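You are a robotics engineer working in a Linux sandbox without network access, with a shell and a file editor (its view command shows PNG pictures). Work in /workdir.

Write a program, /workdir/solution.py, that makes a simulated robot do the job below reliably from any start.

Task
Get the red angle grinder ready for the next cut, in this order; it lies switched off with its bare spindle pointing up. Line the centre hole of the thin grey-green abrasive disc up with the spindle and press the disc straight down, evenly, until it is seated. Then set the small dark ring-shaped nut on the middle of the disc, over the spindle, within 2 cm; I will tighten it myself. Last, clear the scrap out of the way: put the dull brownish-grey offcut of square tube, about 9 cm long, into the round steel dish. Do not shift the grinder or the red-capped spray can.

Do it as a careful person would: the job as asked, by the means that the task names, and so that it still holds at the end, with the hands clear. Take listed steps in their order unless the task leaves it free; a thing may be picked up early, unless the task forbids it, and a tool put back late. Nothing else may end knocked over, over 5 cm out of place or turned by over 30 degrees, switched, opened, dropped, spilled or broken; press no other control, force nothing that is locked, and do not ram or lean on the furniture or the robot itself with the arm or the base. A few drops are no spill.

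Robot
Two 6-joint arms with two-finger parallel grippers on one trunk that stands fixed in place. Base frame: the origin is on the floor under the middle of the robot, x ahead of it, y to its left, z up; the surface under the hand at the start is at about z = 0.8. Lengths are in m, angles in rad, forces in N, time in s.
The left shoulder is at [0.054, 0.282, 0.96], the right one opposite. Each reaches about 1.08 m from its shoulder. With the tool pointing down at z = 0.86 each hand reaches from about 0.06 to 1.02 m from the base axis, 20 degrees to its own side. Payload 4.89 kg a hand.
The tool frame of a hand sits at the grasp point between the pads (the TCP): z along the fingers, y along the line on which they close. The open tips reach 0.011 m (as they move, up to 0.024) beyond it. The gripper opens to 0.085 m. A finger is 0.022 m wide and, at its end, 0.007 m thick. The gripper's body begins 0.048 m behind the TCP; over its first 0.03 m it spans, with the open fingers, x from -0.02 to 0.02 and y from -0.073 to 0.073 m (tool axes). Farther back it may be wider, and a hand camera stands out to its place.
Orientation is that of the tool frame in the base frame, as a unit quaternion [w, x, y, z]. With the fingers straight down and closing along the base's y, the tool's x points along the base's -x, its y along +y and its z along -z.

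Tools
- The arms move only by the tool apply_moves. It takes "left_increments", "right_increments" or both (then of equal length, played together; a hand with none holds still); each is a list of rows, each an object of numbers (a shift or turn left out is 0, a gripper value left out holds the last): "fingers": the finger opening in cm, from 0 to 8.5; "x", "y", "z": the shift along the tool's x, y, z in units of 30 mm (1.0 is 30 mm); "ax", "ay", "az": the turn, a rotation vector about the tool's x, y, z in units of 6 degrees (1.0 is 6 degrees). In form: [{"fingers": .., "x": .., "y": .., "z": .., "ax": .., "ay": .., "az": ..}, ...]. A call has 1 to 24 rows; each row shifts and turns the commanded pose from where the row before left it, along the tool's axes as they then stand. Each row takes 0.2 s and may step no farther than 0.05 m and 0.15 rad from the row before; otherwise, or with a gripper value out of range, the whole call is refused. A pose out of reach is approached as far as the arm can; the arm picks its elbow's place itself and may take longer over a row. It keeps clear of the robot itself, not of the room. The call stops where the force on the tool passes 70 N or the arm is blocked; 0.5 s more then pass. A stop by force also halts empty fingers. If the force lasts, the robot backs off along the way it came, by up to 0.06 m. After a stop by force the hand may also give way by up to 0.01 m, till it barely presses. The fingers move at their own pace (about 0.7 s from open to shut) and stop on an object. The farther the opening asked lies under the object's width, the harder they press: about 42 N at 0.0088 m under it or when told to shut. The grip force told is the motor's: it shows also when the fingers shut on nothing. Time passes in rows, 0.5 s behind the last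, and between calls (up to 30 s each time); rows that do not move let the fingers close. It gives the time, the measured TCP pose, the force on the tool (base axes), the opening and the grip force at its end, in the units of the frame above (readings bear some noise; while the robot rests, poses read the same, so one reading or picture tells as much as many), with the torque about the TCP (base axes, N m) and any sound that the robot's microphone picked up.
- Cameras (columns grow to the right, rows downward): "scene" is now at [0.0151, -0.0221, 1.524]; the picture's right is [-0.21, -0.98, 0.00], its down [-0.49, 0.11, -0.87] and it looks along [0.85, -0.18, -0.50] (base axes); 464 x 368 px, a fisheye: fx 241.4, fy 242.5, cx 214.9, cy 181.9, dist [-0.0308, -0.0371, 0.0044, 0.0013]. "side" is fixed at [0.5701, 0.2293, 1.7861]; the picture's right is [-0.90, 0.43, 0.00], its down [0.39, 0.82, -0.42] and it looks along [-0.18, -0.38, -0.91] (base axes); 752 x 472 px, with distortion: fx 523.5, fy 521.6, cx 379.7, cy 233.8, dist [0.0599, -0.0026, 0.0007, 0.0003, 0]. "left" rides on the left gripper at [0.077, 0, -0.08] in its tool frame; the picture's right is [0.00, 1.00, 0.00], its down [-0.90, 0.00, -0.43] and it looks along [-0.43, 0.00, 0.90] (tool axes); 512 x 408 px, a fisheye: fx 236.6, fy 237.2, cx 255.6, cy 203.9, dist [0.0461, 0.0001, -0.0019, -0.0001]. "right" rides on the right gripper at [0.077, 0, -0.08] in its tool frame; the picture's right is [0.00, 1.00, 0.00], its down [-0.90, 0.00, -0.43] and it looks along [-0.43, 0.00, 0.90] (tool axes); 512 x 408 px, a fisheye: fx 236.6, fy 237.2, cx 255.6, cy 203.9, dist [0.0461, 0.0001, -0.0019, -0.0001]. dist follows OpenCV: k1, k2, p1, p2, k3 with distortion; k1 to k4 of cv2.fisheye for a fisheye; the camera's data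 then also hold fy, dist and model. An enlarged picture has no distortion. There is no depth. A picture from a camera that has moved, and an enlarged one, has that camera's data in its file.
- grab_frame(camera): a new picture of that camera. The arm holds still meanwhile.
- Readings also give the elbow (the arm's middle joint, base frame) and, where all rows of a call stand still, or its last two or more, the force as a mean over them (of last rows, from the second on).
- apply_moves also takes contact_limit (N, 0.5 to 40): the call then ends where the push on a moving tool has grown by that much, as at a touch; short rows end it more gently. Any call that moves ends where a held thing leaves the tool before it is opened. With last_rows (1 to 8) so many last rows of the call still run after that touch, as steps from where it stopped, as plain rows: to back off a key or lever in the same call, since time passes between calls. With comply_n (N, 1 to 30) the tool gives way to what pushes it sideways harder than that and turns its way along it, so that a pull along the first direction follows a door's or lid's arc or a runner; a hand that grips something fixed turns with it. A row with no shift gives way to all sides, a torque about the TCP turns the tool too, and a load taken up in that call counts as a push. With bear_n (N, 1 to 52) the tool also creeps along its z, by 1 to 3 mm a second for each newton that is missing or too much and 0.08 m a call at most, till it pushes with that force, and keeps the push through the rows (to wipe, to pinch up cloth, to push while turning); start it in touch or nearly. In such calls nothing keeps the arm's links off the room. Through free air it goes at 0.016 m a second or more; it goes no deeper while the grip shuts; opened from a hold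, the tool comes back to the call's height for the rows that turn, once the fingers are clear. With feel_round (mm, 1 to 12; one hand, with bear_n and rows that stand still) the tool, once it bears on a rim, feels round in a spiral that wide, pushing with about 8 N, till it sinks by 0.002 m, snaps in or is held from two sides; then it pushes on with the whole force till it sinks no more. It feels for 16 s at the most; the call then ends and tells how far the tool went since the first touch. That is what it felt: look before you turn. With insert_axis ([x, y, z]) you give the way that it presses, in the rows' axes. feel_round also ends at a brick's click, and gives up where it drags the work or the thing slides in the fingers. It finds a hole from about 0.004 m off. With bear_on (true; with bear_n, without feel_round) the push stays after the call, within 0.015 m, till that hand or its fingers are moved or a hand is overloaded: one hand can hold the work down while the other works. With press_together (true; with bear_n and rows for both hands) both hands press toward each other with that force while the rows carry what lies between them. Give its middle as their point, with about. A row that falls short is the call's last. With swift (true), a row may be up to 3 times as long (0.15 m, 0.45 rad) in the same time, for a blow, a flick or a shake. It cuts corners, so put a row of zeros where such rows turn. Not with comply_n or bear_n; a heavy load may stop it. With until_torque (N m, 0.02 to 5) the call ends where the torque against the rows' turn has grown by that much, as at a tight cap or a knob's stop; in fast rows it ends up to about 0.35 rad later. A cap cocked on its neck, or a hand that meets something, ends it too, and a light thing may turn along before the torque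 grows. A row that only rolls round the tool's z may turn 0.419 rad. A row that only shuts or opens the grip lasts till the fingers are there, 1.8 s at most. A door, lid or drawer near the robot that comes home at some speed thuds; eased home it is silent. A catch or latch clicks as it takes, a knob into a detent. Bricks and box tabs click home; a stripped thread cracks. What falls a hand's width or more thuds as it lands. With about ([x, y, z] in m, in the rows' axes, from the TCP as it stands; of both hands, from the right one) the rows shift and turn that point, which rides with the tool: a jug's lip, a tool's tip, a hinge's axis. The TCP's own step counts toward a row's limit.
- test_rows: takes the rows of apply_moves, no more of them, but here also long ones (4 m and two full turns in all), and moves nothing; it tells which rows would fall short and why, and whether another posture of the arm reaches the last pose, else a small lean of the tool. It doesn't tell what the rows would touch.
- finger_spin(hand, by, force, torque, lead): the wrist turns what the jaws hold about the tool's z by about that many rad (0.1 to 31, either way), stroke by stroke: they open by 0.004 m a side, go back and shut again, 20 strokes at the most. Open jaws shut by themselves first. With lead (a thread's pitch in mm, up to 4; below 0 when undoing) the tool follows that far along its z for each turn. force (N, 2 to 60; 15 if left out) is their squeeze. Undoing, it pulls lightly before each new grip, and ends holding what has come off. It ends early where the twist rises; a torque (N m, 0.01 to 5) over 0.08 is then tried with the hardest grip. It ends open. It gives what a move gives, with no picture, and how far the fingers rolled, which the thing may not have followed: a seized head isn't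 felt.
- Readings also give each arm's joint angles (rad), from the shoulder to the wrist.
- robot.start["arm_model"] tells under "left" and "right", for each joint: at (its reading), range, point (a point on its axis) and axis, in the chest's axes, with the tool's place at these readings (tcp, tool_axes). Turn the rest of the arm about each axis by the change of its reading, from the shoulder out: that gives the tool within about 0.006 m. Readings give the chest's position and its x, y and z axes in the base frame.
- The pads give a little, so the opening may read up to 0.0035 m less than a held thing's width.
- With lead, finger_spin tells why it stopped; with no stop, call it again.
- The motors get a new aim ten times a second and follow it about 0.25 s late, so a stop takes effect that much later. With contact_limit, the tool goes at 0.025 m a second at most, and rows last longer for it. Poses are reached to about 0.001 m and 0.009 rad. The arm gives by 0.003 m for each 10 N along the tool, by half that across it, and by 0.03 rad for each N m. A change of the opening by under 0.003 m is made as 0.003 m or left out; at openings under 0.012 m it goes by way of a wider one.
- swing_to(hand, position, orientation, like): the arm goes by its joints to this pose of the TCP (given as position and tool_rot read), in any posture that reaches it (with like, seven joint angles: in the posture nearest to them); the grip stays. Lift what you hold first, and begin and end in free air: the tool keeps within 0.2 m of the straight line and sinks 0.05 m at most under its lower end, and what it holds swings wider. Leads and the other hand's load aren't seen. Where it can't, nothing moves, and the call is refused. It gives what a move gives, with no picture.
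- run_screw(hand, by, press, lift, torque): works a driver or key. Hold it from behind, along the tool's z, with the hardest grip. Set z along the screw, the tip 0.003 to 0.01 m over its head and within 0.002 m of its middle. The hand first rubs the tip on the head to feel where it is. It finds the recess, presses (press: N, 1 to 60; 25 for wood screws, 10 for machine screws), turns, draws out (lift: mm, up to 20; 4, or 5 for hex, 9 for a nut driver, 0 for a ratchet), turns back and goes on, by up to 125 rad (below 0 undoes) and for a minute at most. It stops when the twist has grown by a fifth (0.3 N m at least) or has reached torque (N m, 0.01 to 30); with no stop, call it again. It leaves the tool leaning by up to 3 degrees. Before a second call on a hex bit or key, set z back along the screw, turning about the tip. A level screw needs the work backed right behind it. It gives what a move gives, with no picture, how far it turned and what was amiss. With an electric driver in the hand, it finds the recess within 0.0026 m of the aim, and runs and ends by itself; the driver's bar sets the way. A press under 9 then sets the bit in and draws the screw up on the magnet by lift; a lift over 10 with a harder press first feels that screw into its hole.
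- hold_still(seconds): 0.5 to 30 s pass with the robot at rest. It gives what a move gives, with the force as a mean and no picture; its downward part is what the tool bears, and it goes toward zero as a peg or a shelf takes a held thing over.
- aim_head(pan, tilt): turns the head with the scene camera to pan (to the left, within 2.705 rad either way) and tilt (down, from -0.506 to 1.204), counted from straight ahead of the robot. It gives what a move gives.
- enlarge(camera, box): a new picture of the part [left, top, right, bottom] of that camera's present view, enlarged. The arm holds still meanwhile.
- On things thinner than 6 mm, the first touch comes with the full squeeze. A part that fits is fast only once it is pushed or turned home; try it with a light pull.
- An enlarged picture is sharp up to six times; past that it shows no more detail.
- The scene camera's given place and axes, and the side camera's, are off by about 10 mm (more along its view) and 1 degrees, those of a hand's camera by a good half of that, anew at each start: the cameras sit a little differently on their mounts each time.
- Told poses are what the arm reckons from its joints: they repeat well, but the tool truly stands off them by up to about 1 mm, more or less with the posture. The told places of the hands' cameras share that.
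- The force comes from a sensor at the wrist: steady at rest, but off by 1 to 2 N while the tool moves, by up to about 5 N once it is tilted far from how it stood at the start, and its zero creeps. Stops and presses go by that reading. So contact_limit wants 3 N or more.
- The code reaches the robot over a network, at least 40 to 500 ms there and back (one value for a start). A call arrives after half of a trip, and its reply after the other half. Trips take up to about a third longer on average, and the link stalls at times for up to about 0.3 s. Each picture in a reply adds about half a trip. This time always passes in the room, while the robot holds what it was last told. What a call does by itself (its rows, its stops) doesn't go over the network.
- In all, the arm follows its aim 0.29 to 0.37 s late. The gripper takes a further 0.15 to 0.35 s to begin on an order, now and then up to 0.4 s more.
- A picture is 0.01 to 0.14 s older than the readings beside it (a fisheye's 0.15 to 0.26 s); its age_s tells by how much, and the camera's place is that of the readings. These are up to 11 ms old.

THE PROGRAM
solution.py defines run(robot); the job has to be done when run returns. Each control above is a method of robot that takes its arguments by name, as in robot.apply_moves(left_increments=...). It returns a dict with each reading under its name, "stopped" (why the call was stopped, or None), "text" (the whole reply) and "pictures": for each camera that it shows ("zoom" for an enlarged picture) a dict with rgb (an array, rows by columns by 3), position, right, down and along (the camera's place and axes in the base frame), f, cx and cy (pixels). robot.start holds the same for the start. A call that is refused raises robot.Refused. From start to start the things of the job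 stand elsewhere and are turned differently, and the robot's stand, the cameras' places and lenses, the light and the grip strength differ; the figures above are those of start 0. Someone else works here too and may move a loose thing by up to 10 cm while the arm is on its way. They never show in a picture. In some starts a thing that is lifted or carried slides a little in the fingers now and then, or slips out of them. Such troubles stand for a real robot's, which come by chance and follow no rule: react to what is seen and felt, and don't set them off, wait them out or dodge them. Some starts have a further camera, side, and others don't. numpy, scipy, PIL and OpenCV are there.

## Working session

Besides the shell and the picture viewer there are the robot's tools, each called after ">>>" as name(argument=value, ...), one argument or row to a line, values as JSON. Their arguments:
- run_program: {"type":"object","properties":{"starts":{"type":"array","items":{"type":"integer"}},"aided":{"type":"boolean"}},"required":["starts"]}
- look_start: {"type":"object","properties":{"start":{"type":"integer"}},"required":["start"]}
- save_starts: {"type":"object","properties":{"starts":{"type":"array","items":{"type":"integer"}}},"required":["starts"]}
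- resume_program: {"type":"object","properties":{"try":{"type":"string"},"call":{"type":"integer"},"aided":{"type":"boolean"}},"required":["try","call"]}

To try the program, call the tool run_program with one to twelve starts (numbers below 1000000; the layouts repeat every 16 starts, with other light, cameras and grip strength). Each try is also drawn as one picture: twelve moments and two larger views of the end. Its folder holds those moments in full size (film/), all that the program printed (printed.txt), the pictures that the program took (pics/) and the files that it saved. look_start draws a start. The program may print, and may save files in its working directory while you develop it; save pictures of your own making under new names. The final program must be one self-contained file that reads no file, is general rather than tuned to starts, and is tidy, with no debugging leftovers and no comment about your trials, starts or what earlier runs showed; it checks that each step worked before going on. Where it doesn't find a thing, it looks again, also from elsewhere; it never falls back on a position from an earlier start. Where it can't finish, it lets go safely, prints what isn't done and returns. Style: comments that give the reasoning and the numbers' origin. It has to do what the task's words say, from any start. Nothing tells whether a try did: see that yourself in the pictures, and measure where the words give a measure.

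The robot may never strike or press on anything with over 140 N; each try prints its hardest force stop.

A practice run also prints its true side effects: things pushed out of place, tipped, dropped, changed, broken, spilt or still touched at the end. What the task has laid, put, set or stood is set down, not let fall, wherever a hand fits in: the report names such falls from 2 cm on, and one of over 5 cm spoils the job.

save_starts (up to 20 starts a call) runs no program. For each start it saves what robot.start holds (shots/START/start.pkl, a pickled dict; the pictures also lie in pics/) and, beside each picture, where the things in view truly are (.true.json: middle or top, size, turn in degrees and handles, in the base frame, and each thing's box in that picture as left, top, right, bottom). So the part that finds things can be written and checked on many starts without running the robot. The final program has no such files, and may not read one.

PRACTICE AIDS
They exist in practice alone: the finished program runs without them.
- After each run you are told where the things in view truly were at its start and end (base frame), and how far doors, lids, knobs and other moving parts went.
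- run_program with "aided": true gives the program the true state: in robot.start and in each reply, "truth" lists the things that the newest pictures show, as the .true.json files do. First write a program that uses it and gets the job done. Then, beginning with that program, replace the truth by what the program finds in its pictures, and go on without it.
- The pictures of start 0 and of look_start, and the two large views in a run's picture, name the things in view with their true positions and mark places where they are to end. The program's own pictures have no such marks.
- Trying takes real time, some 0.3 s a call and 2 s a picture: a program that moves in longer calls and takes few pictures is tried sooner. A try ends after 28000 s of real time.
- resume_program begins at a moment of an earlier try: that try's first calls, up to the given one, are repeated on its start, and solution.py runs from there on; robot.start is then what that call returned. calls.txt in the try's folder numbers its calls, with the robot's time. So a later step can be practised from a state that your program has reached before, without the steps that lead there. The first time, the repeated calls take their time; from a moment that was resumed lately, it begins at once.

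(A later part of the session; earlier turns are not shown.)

View /tmp/v.png

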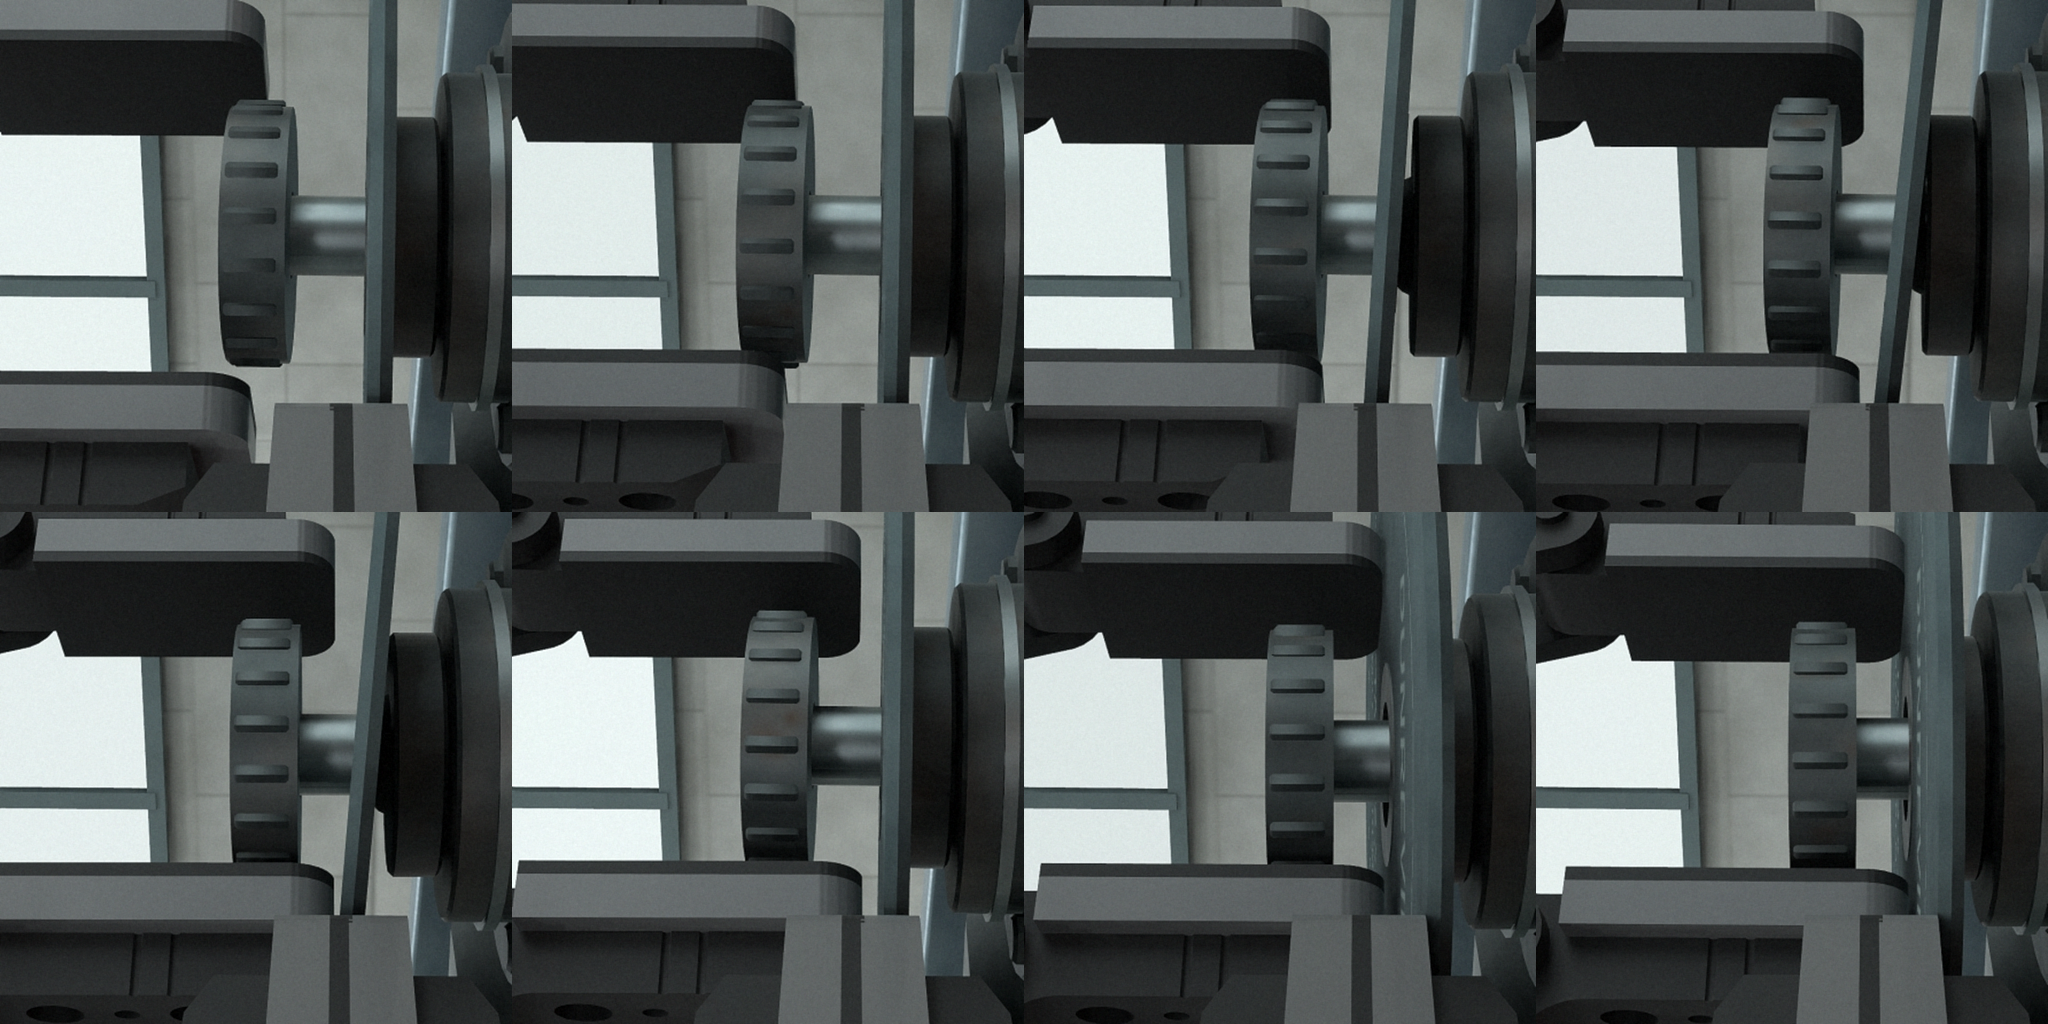

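```bash
cd /workdir; ls -la . dev runs; cat dev/base.py; cat dev/e8.py
```

```text
.:
total 44
drwxr-xr-x  7 agent agent 4096 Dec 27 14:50 .
drwxr-xr-x 22 root  root  4096 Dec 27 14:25 ..
drwxr-xr-x  2 agent agent 4096 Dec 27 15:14 dev
-rw-r--r--  1 agent agent  860 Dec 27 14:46 mont.py
drwxr-xr-x  2 agent agent 4096 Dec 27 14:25 pics
drwxr-xr-x 11 agent agent 4096 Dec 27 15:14 runs
drwxr-xr-x 22 agent agent 4096 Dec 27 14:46 shots
-rw-r--r--  1 agent agent 5236 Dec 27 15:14 solution.py
drwxr-xr-x  3 agent agent 4096 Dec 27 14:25 start0
-rw-r--r--  1 agent agent 1161 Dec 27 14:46 summ.py

dev:
total 48
drwxr-xr-x 2 agent agent 4096 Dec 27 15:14 .
drwxr-xr-x 7 agent agent 4096 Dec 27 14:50 ..
-rw-r--r-- 1 agent agent 4000 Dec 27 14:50 base.py
-rw-r--r-- 1 agent agent 2310 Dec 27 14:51 e2.py
-rw-r--r-- 1 agent agent 1258 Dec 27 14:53 e3.py
-rw-r--r-- 1 agent agent 1909 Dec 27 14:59 e4.py
-rw-r--r-- 1 agent agent  955 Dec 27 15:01 e5.py
-rw-r--r-- 1 agent agent  771 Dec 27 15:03 e6.py
-rw-r--r-- 1 agent agent 1098 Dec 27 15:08 e7.py
-rw-r--r-- 1 agent agent 1236 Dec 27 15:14 e8.py
-rw-r--r-- 1 agent agent  639 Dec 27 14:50 kin.py
-rw-r--r-- 1 agent agent  239 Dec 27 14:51 view.py

runs:
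total 44
drwxr-xr-x 11 agent agent 4096 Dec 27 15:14 .
drwxr-xr-x  7 agent agent 4096 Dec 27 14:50 ..
drwxr-xr-x  4 agent agent 4096 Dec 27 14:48 002_start0
drwxr-xr-x  4 agent agent 4096 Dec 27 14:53 003_start0
drwxr-xr-x  4 agent agent 4096 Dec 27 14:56 004_start0
drwxr-xr-x  4 agent agent 4096 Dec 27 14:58 005_start0
drwxr-xr-x  4 agent agent 4096 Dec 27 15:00 006_start0
drwxr-xr-x  4 agent agent 4096 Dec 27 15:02 007_start0
drwxr-xr-x  4 agent agent 4096 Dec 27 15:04 008_start0
drwxr-xr-x  4 agent agent 4096 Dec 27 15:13 009_start0
drwxr-xr-x  4 agent agent 4096 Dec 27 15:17 010_start0
import numpy as np, pickle, cv2
from scipy.spatial.transform import Rotation as Rot
from scipy.optimize import least_squares
DOWN=np.array([[-1.,0,0],[0,1,0],[0,0,-1]])
def qmat(q): return Rot.from_quat([q[1],q[2],q[3],q[0]]).as_matrix()
def quat(R):
    x,y,z,w=Rot.from_matrix(R).as_quat(); return [float(w),float(x),float(y),float(z)]
def rot(v): return Rot.from_rotvec(v).as_matrix()
def Rz(a): return rot([0,0,a])
def level(h,up=1):
    z=np.array([np.cos(h),np.sin(h),0]); y=np.array([0,0,1.0*up]); return np.stack([np.cross(y,z),y,z],1)
def fk(m,chest,q):
    R=np.eye(3); t=np.zeros(3); pts=[]
    for at,p,a,qi in zip(m['at'],m['point'],m['axis'],q):
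        p=np.array(p); a=np.array(a)
        pts.append(R@p+t+chest)
        if not a.any(): continue
        Q=rot(a/np.linalg.norm(a)*(qi-at))
        t=t+R@(p-Q@p); R=R@Q
    A=np.array(m['tool_axes']).T
    U,_,V=np.linalg.svd(A)
    return R@np.array(m['tcp'])+t+chest,R@(U@V),pts
def ik(m,chest,p,R,q0):
    idx=[0,1,3,4,5,6]
    def f(x):
        q=np.zeros(7); q[idx]=x
        pp,RR,_=fk(m,chest,q)
        return np.r_[pp-p,0.3*Rot.from_matrix(RR@R.T).as_rotvec()]
    s=least_squares(f,np.array(q0)[idx]); q=np.zeros(7); q[idx]=s.x
    return q,np.linalg.norm(s.fun)
class B:
    def __init__(s,robot): s.r=robot; s.last=robot.start; s.n=0
    def pose(s,h): return np.array(s.last[h+'_position']),qmat(s.last[h+'_tool_rot'])
    def rows(s,h,p,R,step=0.04,ang=0.14,fingers=None):
        p0,R0=s.pose(h)
        rv=Rot.from_matrix(R0.T@R).as_rotvec()
        n=int(max(1,np.ceil(np.linalg.norm(p-p0)/step),np.ceil(np.linalg.norm(rv)/ang)))
        out=[];Rc=R0
        for i in range(n):
            d=Rc.T@(p-p0)/n/0.03; a=rv/n/np.radians(6)
            r=dict(x=d[0],y=d[1],z=d[2],ax=a[0],ay=a[1],az=a[2])
            if fingers is not None: r['fingers']=fingers
            out.append({k:float(v) for k,v in r.items()}); Rc=Rc@Rot.from_rotvec(rv/n).as_matrix()
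        return out
    def show(s,h,tag=''):
        L=s.last
        print(tag,h,L[h+'_position'],L[h+'_tool_rot'],'F',L[h+'_contact_force'],'T',L[h+'_torque'],'op',L[h+'_opening'],L[h+'_grasp_force'],'q',L[h+'_joint angles'],L['stopped'],L['t'],[l for l in L['text'].split('\n') if not l.startswith(('left','right','chest','head','t:'))])
    def go(s,h,p,R,step=0.04,ang=0.14,**k):
        rows=s.rows(h,np.array(p,float),R,step,ang,fingers=k.pop('fingers',None))
        for i in range(0,len(rows),24):
            s.last=s.r.apply_moves(**{h+'_increments':rows[i:i+24]},**k)
            if s.last['stopped']: break
        s.show(h,'go %s'%np.round(p,4))
    def raw(s,h,rows,**k):
        s.last=s.r.apply_moves(**{h+'_increments':rows},**k); s.show(h,'raw %s'%rows[:1])
    def save(s,r,name):
        r=dict(r); r['state']={k:v for k,v in s.last.items() if k!='pictures'}
        pickle.dump(r,open(name+'.pkl','wb'))
    def truth(s,r=None):
        r=r or s.r.start
        return {t['name']:t for t in r['truth']}
    def zoom(s,cam,P,half,name):
        r=s.r.grab_frame(camera=cam); s.save(r,name+'_f'); pic=r['pictures'][cam]
        u=project(pic,np.array([P]))[0]; H,W=pic['rgb'].shape[:2]
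        u=np.clip(u,half,[W-half,H-half])
        z=s.r.enlarge(camera=cam,box=[int(u[0]-half),int(u[1]-half),int(u[0]+half),int(u[1]+half)]); s.save(z,name)
        return z
def project(pic,P):
    A=np.stack([pic['right'],pic['down'],pic['along']]); c=(np.asarray(P,float)-pic['position'])@A.T
    fx=pic['f']; fy=pic.get('fy',fx); m=pic.get('model')
    if m=='fisheye':
        r=np.hypot(c[...,0],c[...,1]); th=np.arctan2(r,c[...,2]); k=pic['dist']
        s=th*(1+k[0]*th**2+k[1]*th**4+k[2]*th**6+k[3]*th**8)/np.maximum(r,1e-12)
        x,y=c[...,0]*s,c[...,1]*s
    else:
        x,y=c[...,0]/c[...,2],c[...,1]/c[...,2]
        if m=='radial':
            k=pic['dist']; r2=x*x+y*y; s=1+k[0]*r2+k[1]*r2**2+k[4]*r2**3
            x,y=x*s+2*k[2]*x*y+k[3]*(r2+2*x*x),y*s+k[2]*(r2+2*y*y)+2*k[3]*x*y
    return np.stack([fx*x+pic['cx'],fy*y+pic['cy']],-1)
def tr(b,r,names=('grinder spindle','knurled flange nut','spare abrasive disc')):
    T=b.truth(r)
    for n in names:
        if n in T: print('   TRUE',{k:v for k,v in T[n].items() if k in('name','centre','tilt','yaw','foot_top_z','axis','now')})
def run(robot):
    b=B(robot); sp=np.array([0.492,0.1748,0.875])
    b.last=robot.hold_still(seconds=0.5)
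    b.raw('left',[{'fingers':4.4}])
    b.go('left',[0.492,0.175,0.93],DOWN)
    R0=Rz(np.radians(140))@DOWN
    b.go('left',[0.492,0.175,0.93],R0)
    b.go('left',[0.492,0.175,0.93],R0)
    b.go('left',[0.492,0.175,0.9125],R0)
    R=level(np.radians(85),-1)
    c=np.array([0.492,0.175,0.8805])
    b.go('right',c-0.11*R[:,2],R,fingers=0)
    b.go('right',c-0.09*R[:,2],R)
    b.go('right',c-0.074*R[:,2],R,step=0.002)
    z=b.zoom('right',sp+[0,0,0.015],45,'a');tr(b,z)
    for i in range(9):
        b.raw('left',[{'fingers':2.8}])
        b.raw('left',[{'az':3.5,'z':1.5*21/360/30}]*14,until_torque=0.15)
        b.show('right')
        b.raw('left',[{'fingers':4.0}])
        p,_=b.pose('left')
        n=int(round((2.69-b.last['left_joint angles'][6])/np.radians(21)))
        b.raw('left',[{'az':-3.5}]*max(n,1))
        z=b.zoom('right',sp+[0,0,0.015],45,'c%d'%i);tr(b,z)
```

```bash
cd /workdir; cat summ.py mont.py dev/view.py; cat shots/0/pics/000_scene.true.json | head -c 5000; ls shots/0/pics
```

```text
import pickle,json,glob,sys
import numpy as np
def truth(n):
    T={}
    for f in glob.glob(f'shots/{n}/pics/*.true.json'):
        for t in json.load(open(f))['things']: T[t['name']]=t
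    return T
if __name__=='__main__':
  for n in map(int,sys.argv[1:]):
    s=pickle.load(open(f'shots/{n}/start.pkl','rb'))
    T=truth(n)
    print(n,list(s['pictures']),'L',s['left_position'],s['left_tool_rot'],'R',s['right_position'],s['right_tool_rot'],s['head pan, tilt'],s['chest position'])
    for k in ['grinder spindle','angle grinder','spare abrasive disc','spray can','knurled flange nut','dull tube offcut','steel parts dish','tape measure','welded chair frame']:
        t=T.get(k)
        if t: print('    ',k,t['centre'],t.get('size'),t.get('yaw'),t.get('tilt'),t.get('foot_top_z'),t.get('axis',''))
        else: print('    ',k,None)
    print('    others',[k for k in T if k not in ['grinder spindle','angle grinder','spare abrasive disc','spray can','knurled flange nut','dull tube offcut','steel parts dish','tape measure','welded chair frame','lid','spindle lock button','tape hook','grinder switch','earth clamp','earth clamp lever','marked wedge']])
import pickle,sys,cv2,numpy as np
def mont(ims,cols,path,scale=1):
    h=max(i.shape[0] for i in ims); w=max(i.shape[1] for i in ims)
    rows=(len(ims)+cols-1)//cols
    M=np.zeros((rows*h,cols*w,3),np.uint8)
    for k,i in enumerate(ims):
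        if i.ndim==2: i=np.dstack([i]*3)
        M[(k//cols)*h:(k//cols)*h+i.shape[0],(k%cols)*w:(k%cols)*w+i.shape[1]]=i
    if scale!=1: M=cv2.resize(M,None,fx=scale,fy=scale,interpolation=cv2.INTER_AREA if scale<1 else cv2.INTER_CUBIC)
    cv2.imwrite(path,M[...,::-1])
if __name__=='__main__':
    cam=sys.argv[1]; ns=list(map(int,sys.argv[2:]))
    ims=[]
    for n in ns:
        s=pickle.load(open(f'shots/{n}/start.pkl','rb'))
        if cam in s['pictures']:
            im=s['pictures'][cam]['rgb'].copy(); cv2.putText(im,str(n),(5,20),0,0.7,(255,255,0),2); ims.append(im)
    mont(ims,3,f'/tmp/m_{cam}.png')
import sys,pickle
sys.path.insert(0,'/workdir')
from mont import mont
d=sys.argv[1]; cols=int(sys.argv[2])
ims=[list(pickle.load(open(f'{d}/{n}.pkl','rb'))['pictures'].values())[0]['rgb'] for n in sys.argv[3:]]
mont(ims,cols,'/tmp/v.png')
{"time_s": 0.0, "things": [{"name": "grinder spindle", "centre": [0.492, 0.175, 0.875], "moves": "turns", "axis": [0.0, 0.02, 1.0], "pivot": [0.492, 0.175, 0.876], "now": -0.0, "shut_open": [0.0, 360.0], "box": [126, 288, 136, 297]}, {"name": "knurled flange nut", "centre": [0.55, 0.04, 0.804], "size": [0.032, 0.032, 0.008], "yaw": 90.0, "tilt": 0, "foot_top_z": [0.8, 0.807], "box": [168, 283, 178, 293]}, {"name": "spare abrasive disc", "centre": [0.67, -0.1, 1.0], "size": [0.102, 0.102, 0.002], "yaw": 90.0, "tilt": 0, "foot_top_z": [0.999, 1.001], "box": [189, 214, 218, 231]}, {"name": "dull tube offcut", "centre": [0.4, -0.014, 0.81], "size": [0.092, 0.022, 0.02], "yaw": 90.0, "tilt": 0, "foot_top_z": [0.8, 0.82], "box": [178, 313, 208, 326]}, {"name": "steel parts dish", "centre": [0.371, -0.288, 0.821], "size": [0.15, 0.146, 0.042], "yaw": -87.0, "tilt": 0, "foot_top_z": [0.8, 0.842], "box": [253, 285, 303, 328]}, {"name": "lid",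 "centre": [0.67, -0.1, 0.973], "size": [0.066, 0.066, 0.051], "yaw": 90.0, "tilt": 0, "foot_top_z": [0.947, 0.999], "box": [194, 221, 212, 239]}, {"name": "marked wedge", "centre": [0.665, 0.319, 0.838], "size": [0.047, 0.025, 0.024], "yaw": 152.0, "tilt": 0, "foot_top_z": [0.826, 0.85], "box": [96, 257, 108, 269]}, {"name": "spindle lock button", "centre": [0.524, 0.173, 0.842], "moves": "slides", "axis": [-1.0, 0.05, 0.0], "now": -0.0, "shut_open": [0.0, 0.004]}, {"name": "welded chair frame", "centre": [0.726, 0.276, 0.813], "size": [0.99, 0.366, 0.027], "yaw": 138.0, "tilt": 0, "foot_top_z": [0.8, 0.827], "box": [2, 188, 214, 390]}, {"name": "tape measure", "centre": [0.521, -0.218, 0.818], "size": [0.081, 0.071, 0.036], "yaw": 113.0, "tilt": 0, "foot_top_z": [0.8, 0.836], "box": [233, 269, 254, 292]}, {"name": "spray can", "centre": [0.67, -0.1, 0.889], "size": [0.066, 0.066, 0.179], "yaw": 90.0, "tilt": 0, "foot_top_z": [0.8, 0.979], "box": [194, 235, 214, 267]}, {"name": "tape hook", "centre": [0.568, -0.244, 0.818], "handles": [[0.57, -0.243, 0.818]], "moves": "slides", "axis": [0.39, -0.92, 0.0], "now": -0.0, "shut_open": [0.0, 1.0]}, {"name": "grinder switch", "centre": [0.394, 0.213, 0.83], "handles": [[0.394, 0.216, 0.83]], "moves": "slides", "axis": [1.0, -0.05, 0.0], "now": 0.0, "shut_open": [0.0, 0.013]}, {"name": "angle grinder", "centre": [0.371, 0.181, 0.834], "size": [0.301, 0.066, 0.069], "yaw": -3.0, "tilt": 1, "foot_top_z": [0.799, 0.87], "box": [108, 284, 157, 373]}, {"name": "earth clamp", "centre": [0.727, -0.385, 0.909], "size": [0.135, 0.022, 0.15], "yaw": 96.0, "tilt": 0, "foot_top_z": [0.834, 0.985], "box": [256, 208, 283, 234]}, {"name": "earth clamp lever", "centre": [0.733, -0.433, 0.926], "handles": [[0.731, -0.415, 0.971]], "moves": "turns",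 "axis": [-0.99, -0.11, 0.0], "pivot": [0.731, -0.417, 0.909], "now": -0.3, "shut_open": [-4.0, 36.0], "box": [275, 202, 286, 228]}]}000_left.json
000_left.png
000_left.true.json
000_right.json
000_right.png
000_right.true.json
000_scene.json
000_scene.png
000_scene.true.json
000_side.json
000_side.png
000_side.true.json
```

View /workdir/start0/pics/000_side.png

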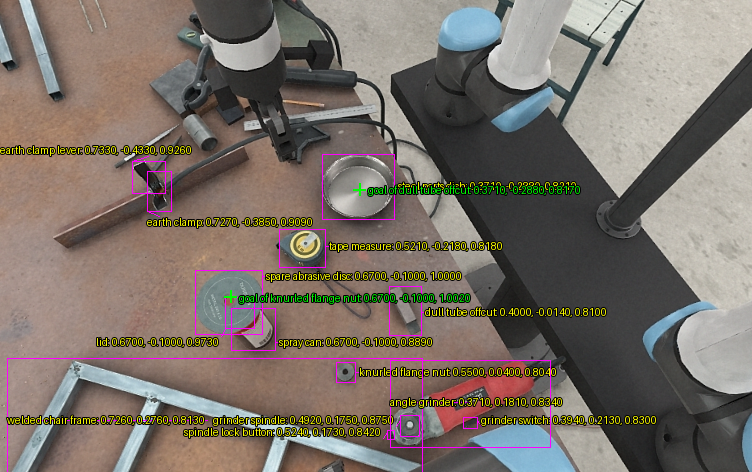

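```bash
cd /workdir; python3 mont.py left 0 1 2 3 4 5; python3 mont.py right 0 1 2 3 4 5; python3 mont.py scene 0 1 2 3 4 5; python3 summ.py 0 1 2 3 4 5 | cut -c1-220
```

```text
0 ['scene', 'right', 'left', 'side'] L [0.6099, 0.2633, 1.1395] [0.0, 0.0, 1.0, 0.0] R [0.5114, -0.2292, 1.1911] [-0.001, 0.001, 1.0, 0.001] [-0.215, 0.525] [-0.0001, 0.0001, 0.9599]
     grinder spindle [0.492, 0.175, 0.875] None None None None [0.0, 0.02, 1.0]
     angle grinder [0.371, 0.181, 0.834] [0.301, 0.066, 0.069] -3.0 1 [0.799, 0.87] 
     spare abrasive disc [0.67, -0.1, 1.0] [0.102, 0.102, 0.002] 90.0 0 [0.999, 1.001] 
     spray can [0.67, -0.1, 0.889] [0.066, 0.066, 0.179] 90.0 0 [0.8, 0.979] 
     knurled flange nut [0.55, 0.04, 0.804] [0.032, 0.032, 0.008] 90.0 0 [0.8, 0.807] 
     dull tube offcut [0.4, -0.014, 0.81] [0.092, 0.022, 0.02] 90.0 0 [0.8, 0.82] 
     steel parts dish [0.371, -0.288, 0.821] [0.15, 0.146, 0.042] -87.0 0 [0.8, 0.842] 
     tape measure [0.521, -0.218, 0.818] [0.081, 0.071, 0.036] 113.0 0 [0.8, 0.836] 
     welded chair frame [0.726, 0.276, 0.813] [0.99, 0.366, 0.027] 138.0 0 [0.8, 0.827] 
    others []
1 ['scene', 'right', 'left', 'side'] L [0.463, 0.102, 1.2142] [-0.001, 0.0, 1.0, 0.0] R [0.4944, -0.2642, 1.242] [0.0, 0.0, 1.0, 0.0] [-0.527, 0.586] [0.0001, 0.0, 0.9601]
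     grinder spindle [0.492, 0.125, 0.875] None None None None [0.0, 0.02, 1.0]
     angle grinder [0.371, 0.131, 0.834] [0.301, 0.066, 0.069] -3.0 1 [0.799, 0.87] 
     spare abrasive disc [0.67, -0.15, 1.0] [0.102, 0.102, 0.002] 90.0 0 [0.999, 1.001] 
     spray can [0.67, -0.15, 0.889] [0.066, 0.066, 0.179] 90.0 0 [0.8, 0.979] 
     knurled flange nut [0.55, -0.01, 0.804] [0.032, 0.032, 0.008] 90.0 0 [0.8, 0.807] 
     dull tube offcut [0.4, -0.064, 0.81] [0.092, 0.022, 0.02] 90.0 0 [0.8, 0.82] 
     steel parts dish [0.38, -0.25, 0.821] [0.15, 0.146, 0.042] 90.0 0 [0.8, 0.842] 
     tape measure [0.521, -0.268, 0.818] [0.081, 0.071, 0.036] 113.0 0 [0.8, 0.836] 
     welded chair frame None
    others []
2 ['scene', 'right', 'left', 'side'] L [0.4335, 0.1923, 1.2453] [0.0, 0.0, 1.0, 0.0] R [0.555, -0.231, 1.187] [0.0, 0.0, 1.0, 0.0] [-0.339, 0.63] [-0.0, 0.0001, 0.9599]
     grinder spindle [0.542, 0.175, 0.875] None None None None [0.0, 0.02, 1.0]
     angle grinder [0.421, 0.181, 0.834] [0.301, 0.066, 0.069] -3.0 1 [0.799, 0.87] 
     spare abrasive disc [0.72, -0.1, 1.0] [0.102, 0.102, 0.002] 90.0 0 [0.999, 1.001] 
     spray can [0.72, -0.1, 0.889] [0.066, 0.066, 0.179] 90.0 0 [0.8, 0.979] 
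     knurled flange nut [0.6, 0.04, 0.804] [0.032, 0.032, 0.008] 90.0 0 [0.8, 0.807] 
     dull tube offcut [0.45, -0.014, 0.81] [0.092, 0.022, 0.02] 90.0 0 [0.8, 0.82] 
     steel parts dish [0.43, -0.2, 0.821] [0.15, 0.146, 0.042] 90.0 0 [0.8, 0.842] 
     tape measure [0.571, -0.218, 0.818] [0.081, 0.071, 0.036] 113.0 0 [0.8, 0.836] 
     welded chair frame None
    others ['tape lock', 'wrist strap']
3 ['scene', 'right', 'left', 'side'] L [0.5226, 0.2027, 1.1519] [0.0, 0.0, 1.0, 0.0] R [0.5317, -0.1737, 1.1411] [0.0, -0.002, 1.0, 0.0] [-0.504, 1.152] [0.0001, 0.0001, 0.9602]
     grinder spindle [0.492, 0.175, 0.875] None None None None [0.0, 0.02, 1.0]
     angle grinder [0.371, 0.181, 0.834] [0.301, 0.066, 0.069] -3.0 1 [0.799, 0.87] 
     spare abrasive disc [0.67, -0.1, 1.0] [0.102, 0.102, 0.002] 90.0 0 [0.999, 1.001] 
     spray can [0.67, -0.1, 0.889] [0.066, 0.066, 0.179] 90.0 0 [0.8, 0.979] 
     knurled flange nut [0.55, 0.04, 0.804] [0.032, 0.032, 0.008] 90.0 0 [0.8, 0.807] 
     dull tube offcut [0.4, -0.014, 0.81] [0.092, 0.022, 0.02] 90.0 0 [0.8, 0.82] 
     steel parts dish [0.38, -0.2, 0.821] [0.15, 0.146, 0.042] 90.0 0 [0.8, 0.842] 
     tape measure [0.521, -0.218, 0.818] [0.081, 0.071, 0.036] 113.0 0 [0.8, 0.836] 
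     welded chair frame [0.726, 0.276, 0.813] [0.99, 0.366, 0.027] 138.0 0 [0.8, 0.827] 
    others ['wrist strap']
4 ['scene', 'right', 'left', 'side'] L [0.5694, 0.1892, 1.1632] [0.0, 0.0, 1.0, 0.0] R [0.6287, -0.3193, 1.1432] [0.0, 0.0, 1.0, 0.0] [-0.164, 0.969] [-0.0002, -0.0, 0.9599]
     grinder spindle [0.443, 0.176, 0.874] None None None None [0.01, 0.02, 1.0]
     angle grinder None
     spare abrasive disc [0.62, -0.1, 1.0] [0.102, 0.102, 0.002] 90.0 0 [0.999, 1.001] 
     spray can [0.62, -0.1, 0.889] [0.066, 0.066, 0.179] 90.0 0 [0.8, 0.979] 
     knurled flange nut [0.5, 0.04, 0.804] [0.032, 0.032, 0.008] 90.0 0 [0.8, 0.807] 
     dull tube offcut [0.35, -0.014, 0.81] [0.092, 0.022, 0.02] 90.0 0 [0.8, 0.82] 
     steel parts dish [0.33, -0.2, 0.821] [0.15, 0.146, 0.042] 90.0 0 [0.8, 0.842] 
     tape measure [0.471, -0.218, 0.818] [0.081, 0.071, 0.036] 113.0 0 [0.8, 0.836] 
     welded chair frame [0.676, 0.276, 0.813] [0.99, 0.366, 0.027] 138.0 0 [0.8, 0.827] 
    others ['tape lock', 'rusty angle iron']
5 ['scene', 'right', 'left', 'side'] L [0.5185, 0.2133, 1.1557] [0.0, -0.001, 1.0, 0.0] R [0.4479, -0.1553, 1.2418] [0.0, 0.0, 1.0, 0.0] [-0.445, 0.908] [0.0001, -0.0001, 0.96]
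     grinder spindle [0.542, 0.176, 0.875] None None None None [0.0, 0.02, 1.0]
     angle grinder [0.421, 0.181, 0.834] [0.301, 0.066, 0.069] -3.0 1 [0.799, 0.87] 
     spare abrasive disc [0.72, -0.1, 1.0] [0.102, 0.102, 0.002] 90.0 0 [0.999, 1.001] 
     spray can None
     knurled flange nut [0.6, 0.04, 0.804] [0.032, 0.032, 0.008] 90.0 0 [0.8, 0.807] 
     dull tube offcut [0.45, -0.014, 0.81] [0.092, 0.022, 0.02] 90.0 0 [0.8, 0.82] 
     steel parts dish [0.43, -0.2, 0.821] [0.15, 0.146, 0.042] 90.0 0 [0.8, 0.842] 
     tape measure [0.571, -0.218, 0.818] [0.081, 0.071, 0.036] 113.0 0 [0.8, 0.836] 
     welded chair frame None
    others []
```

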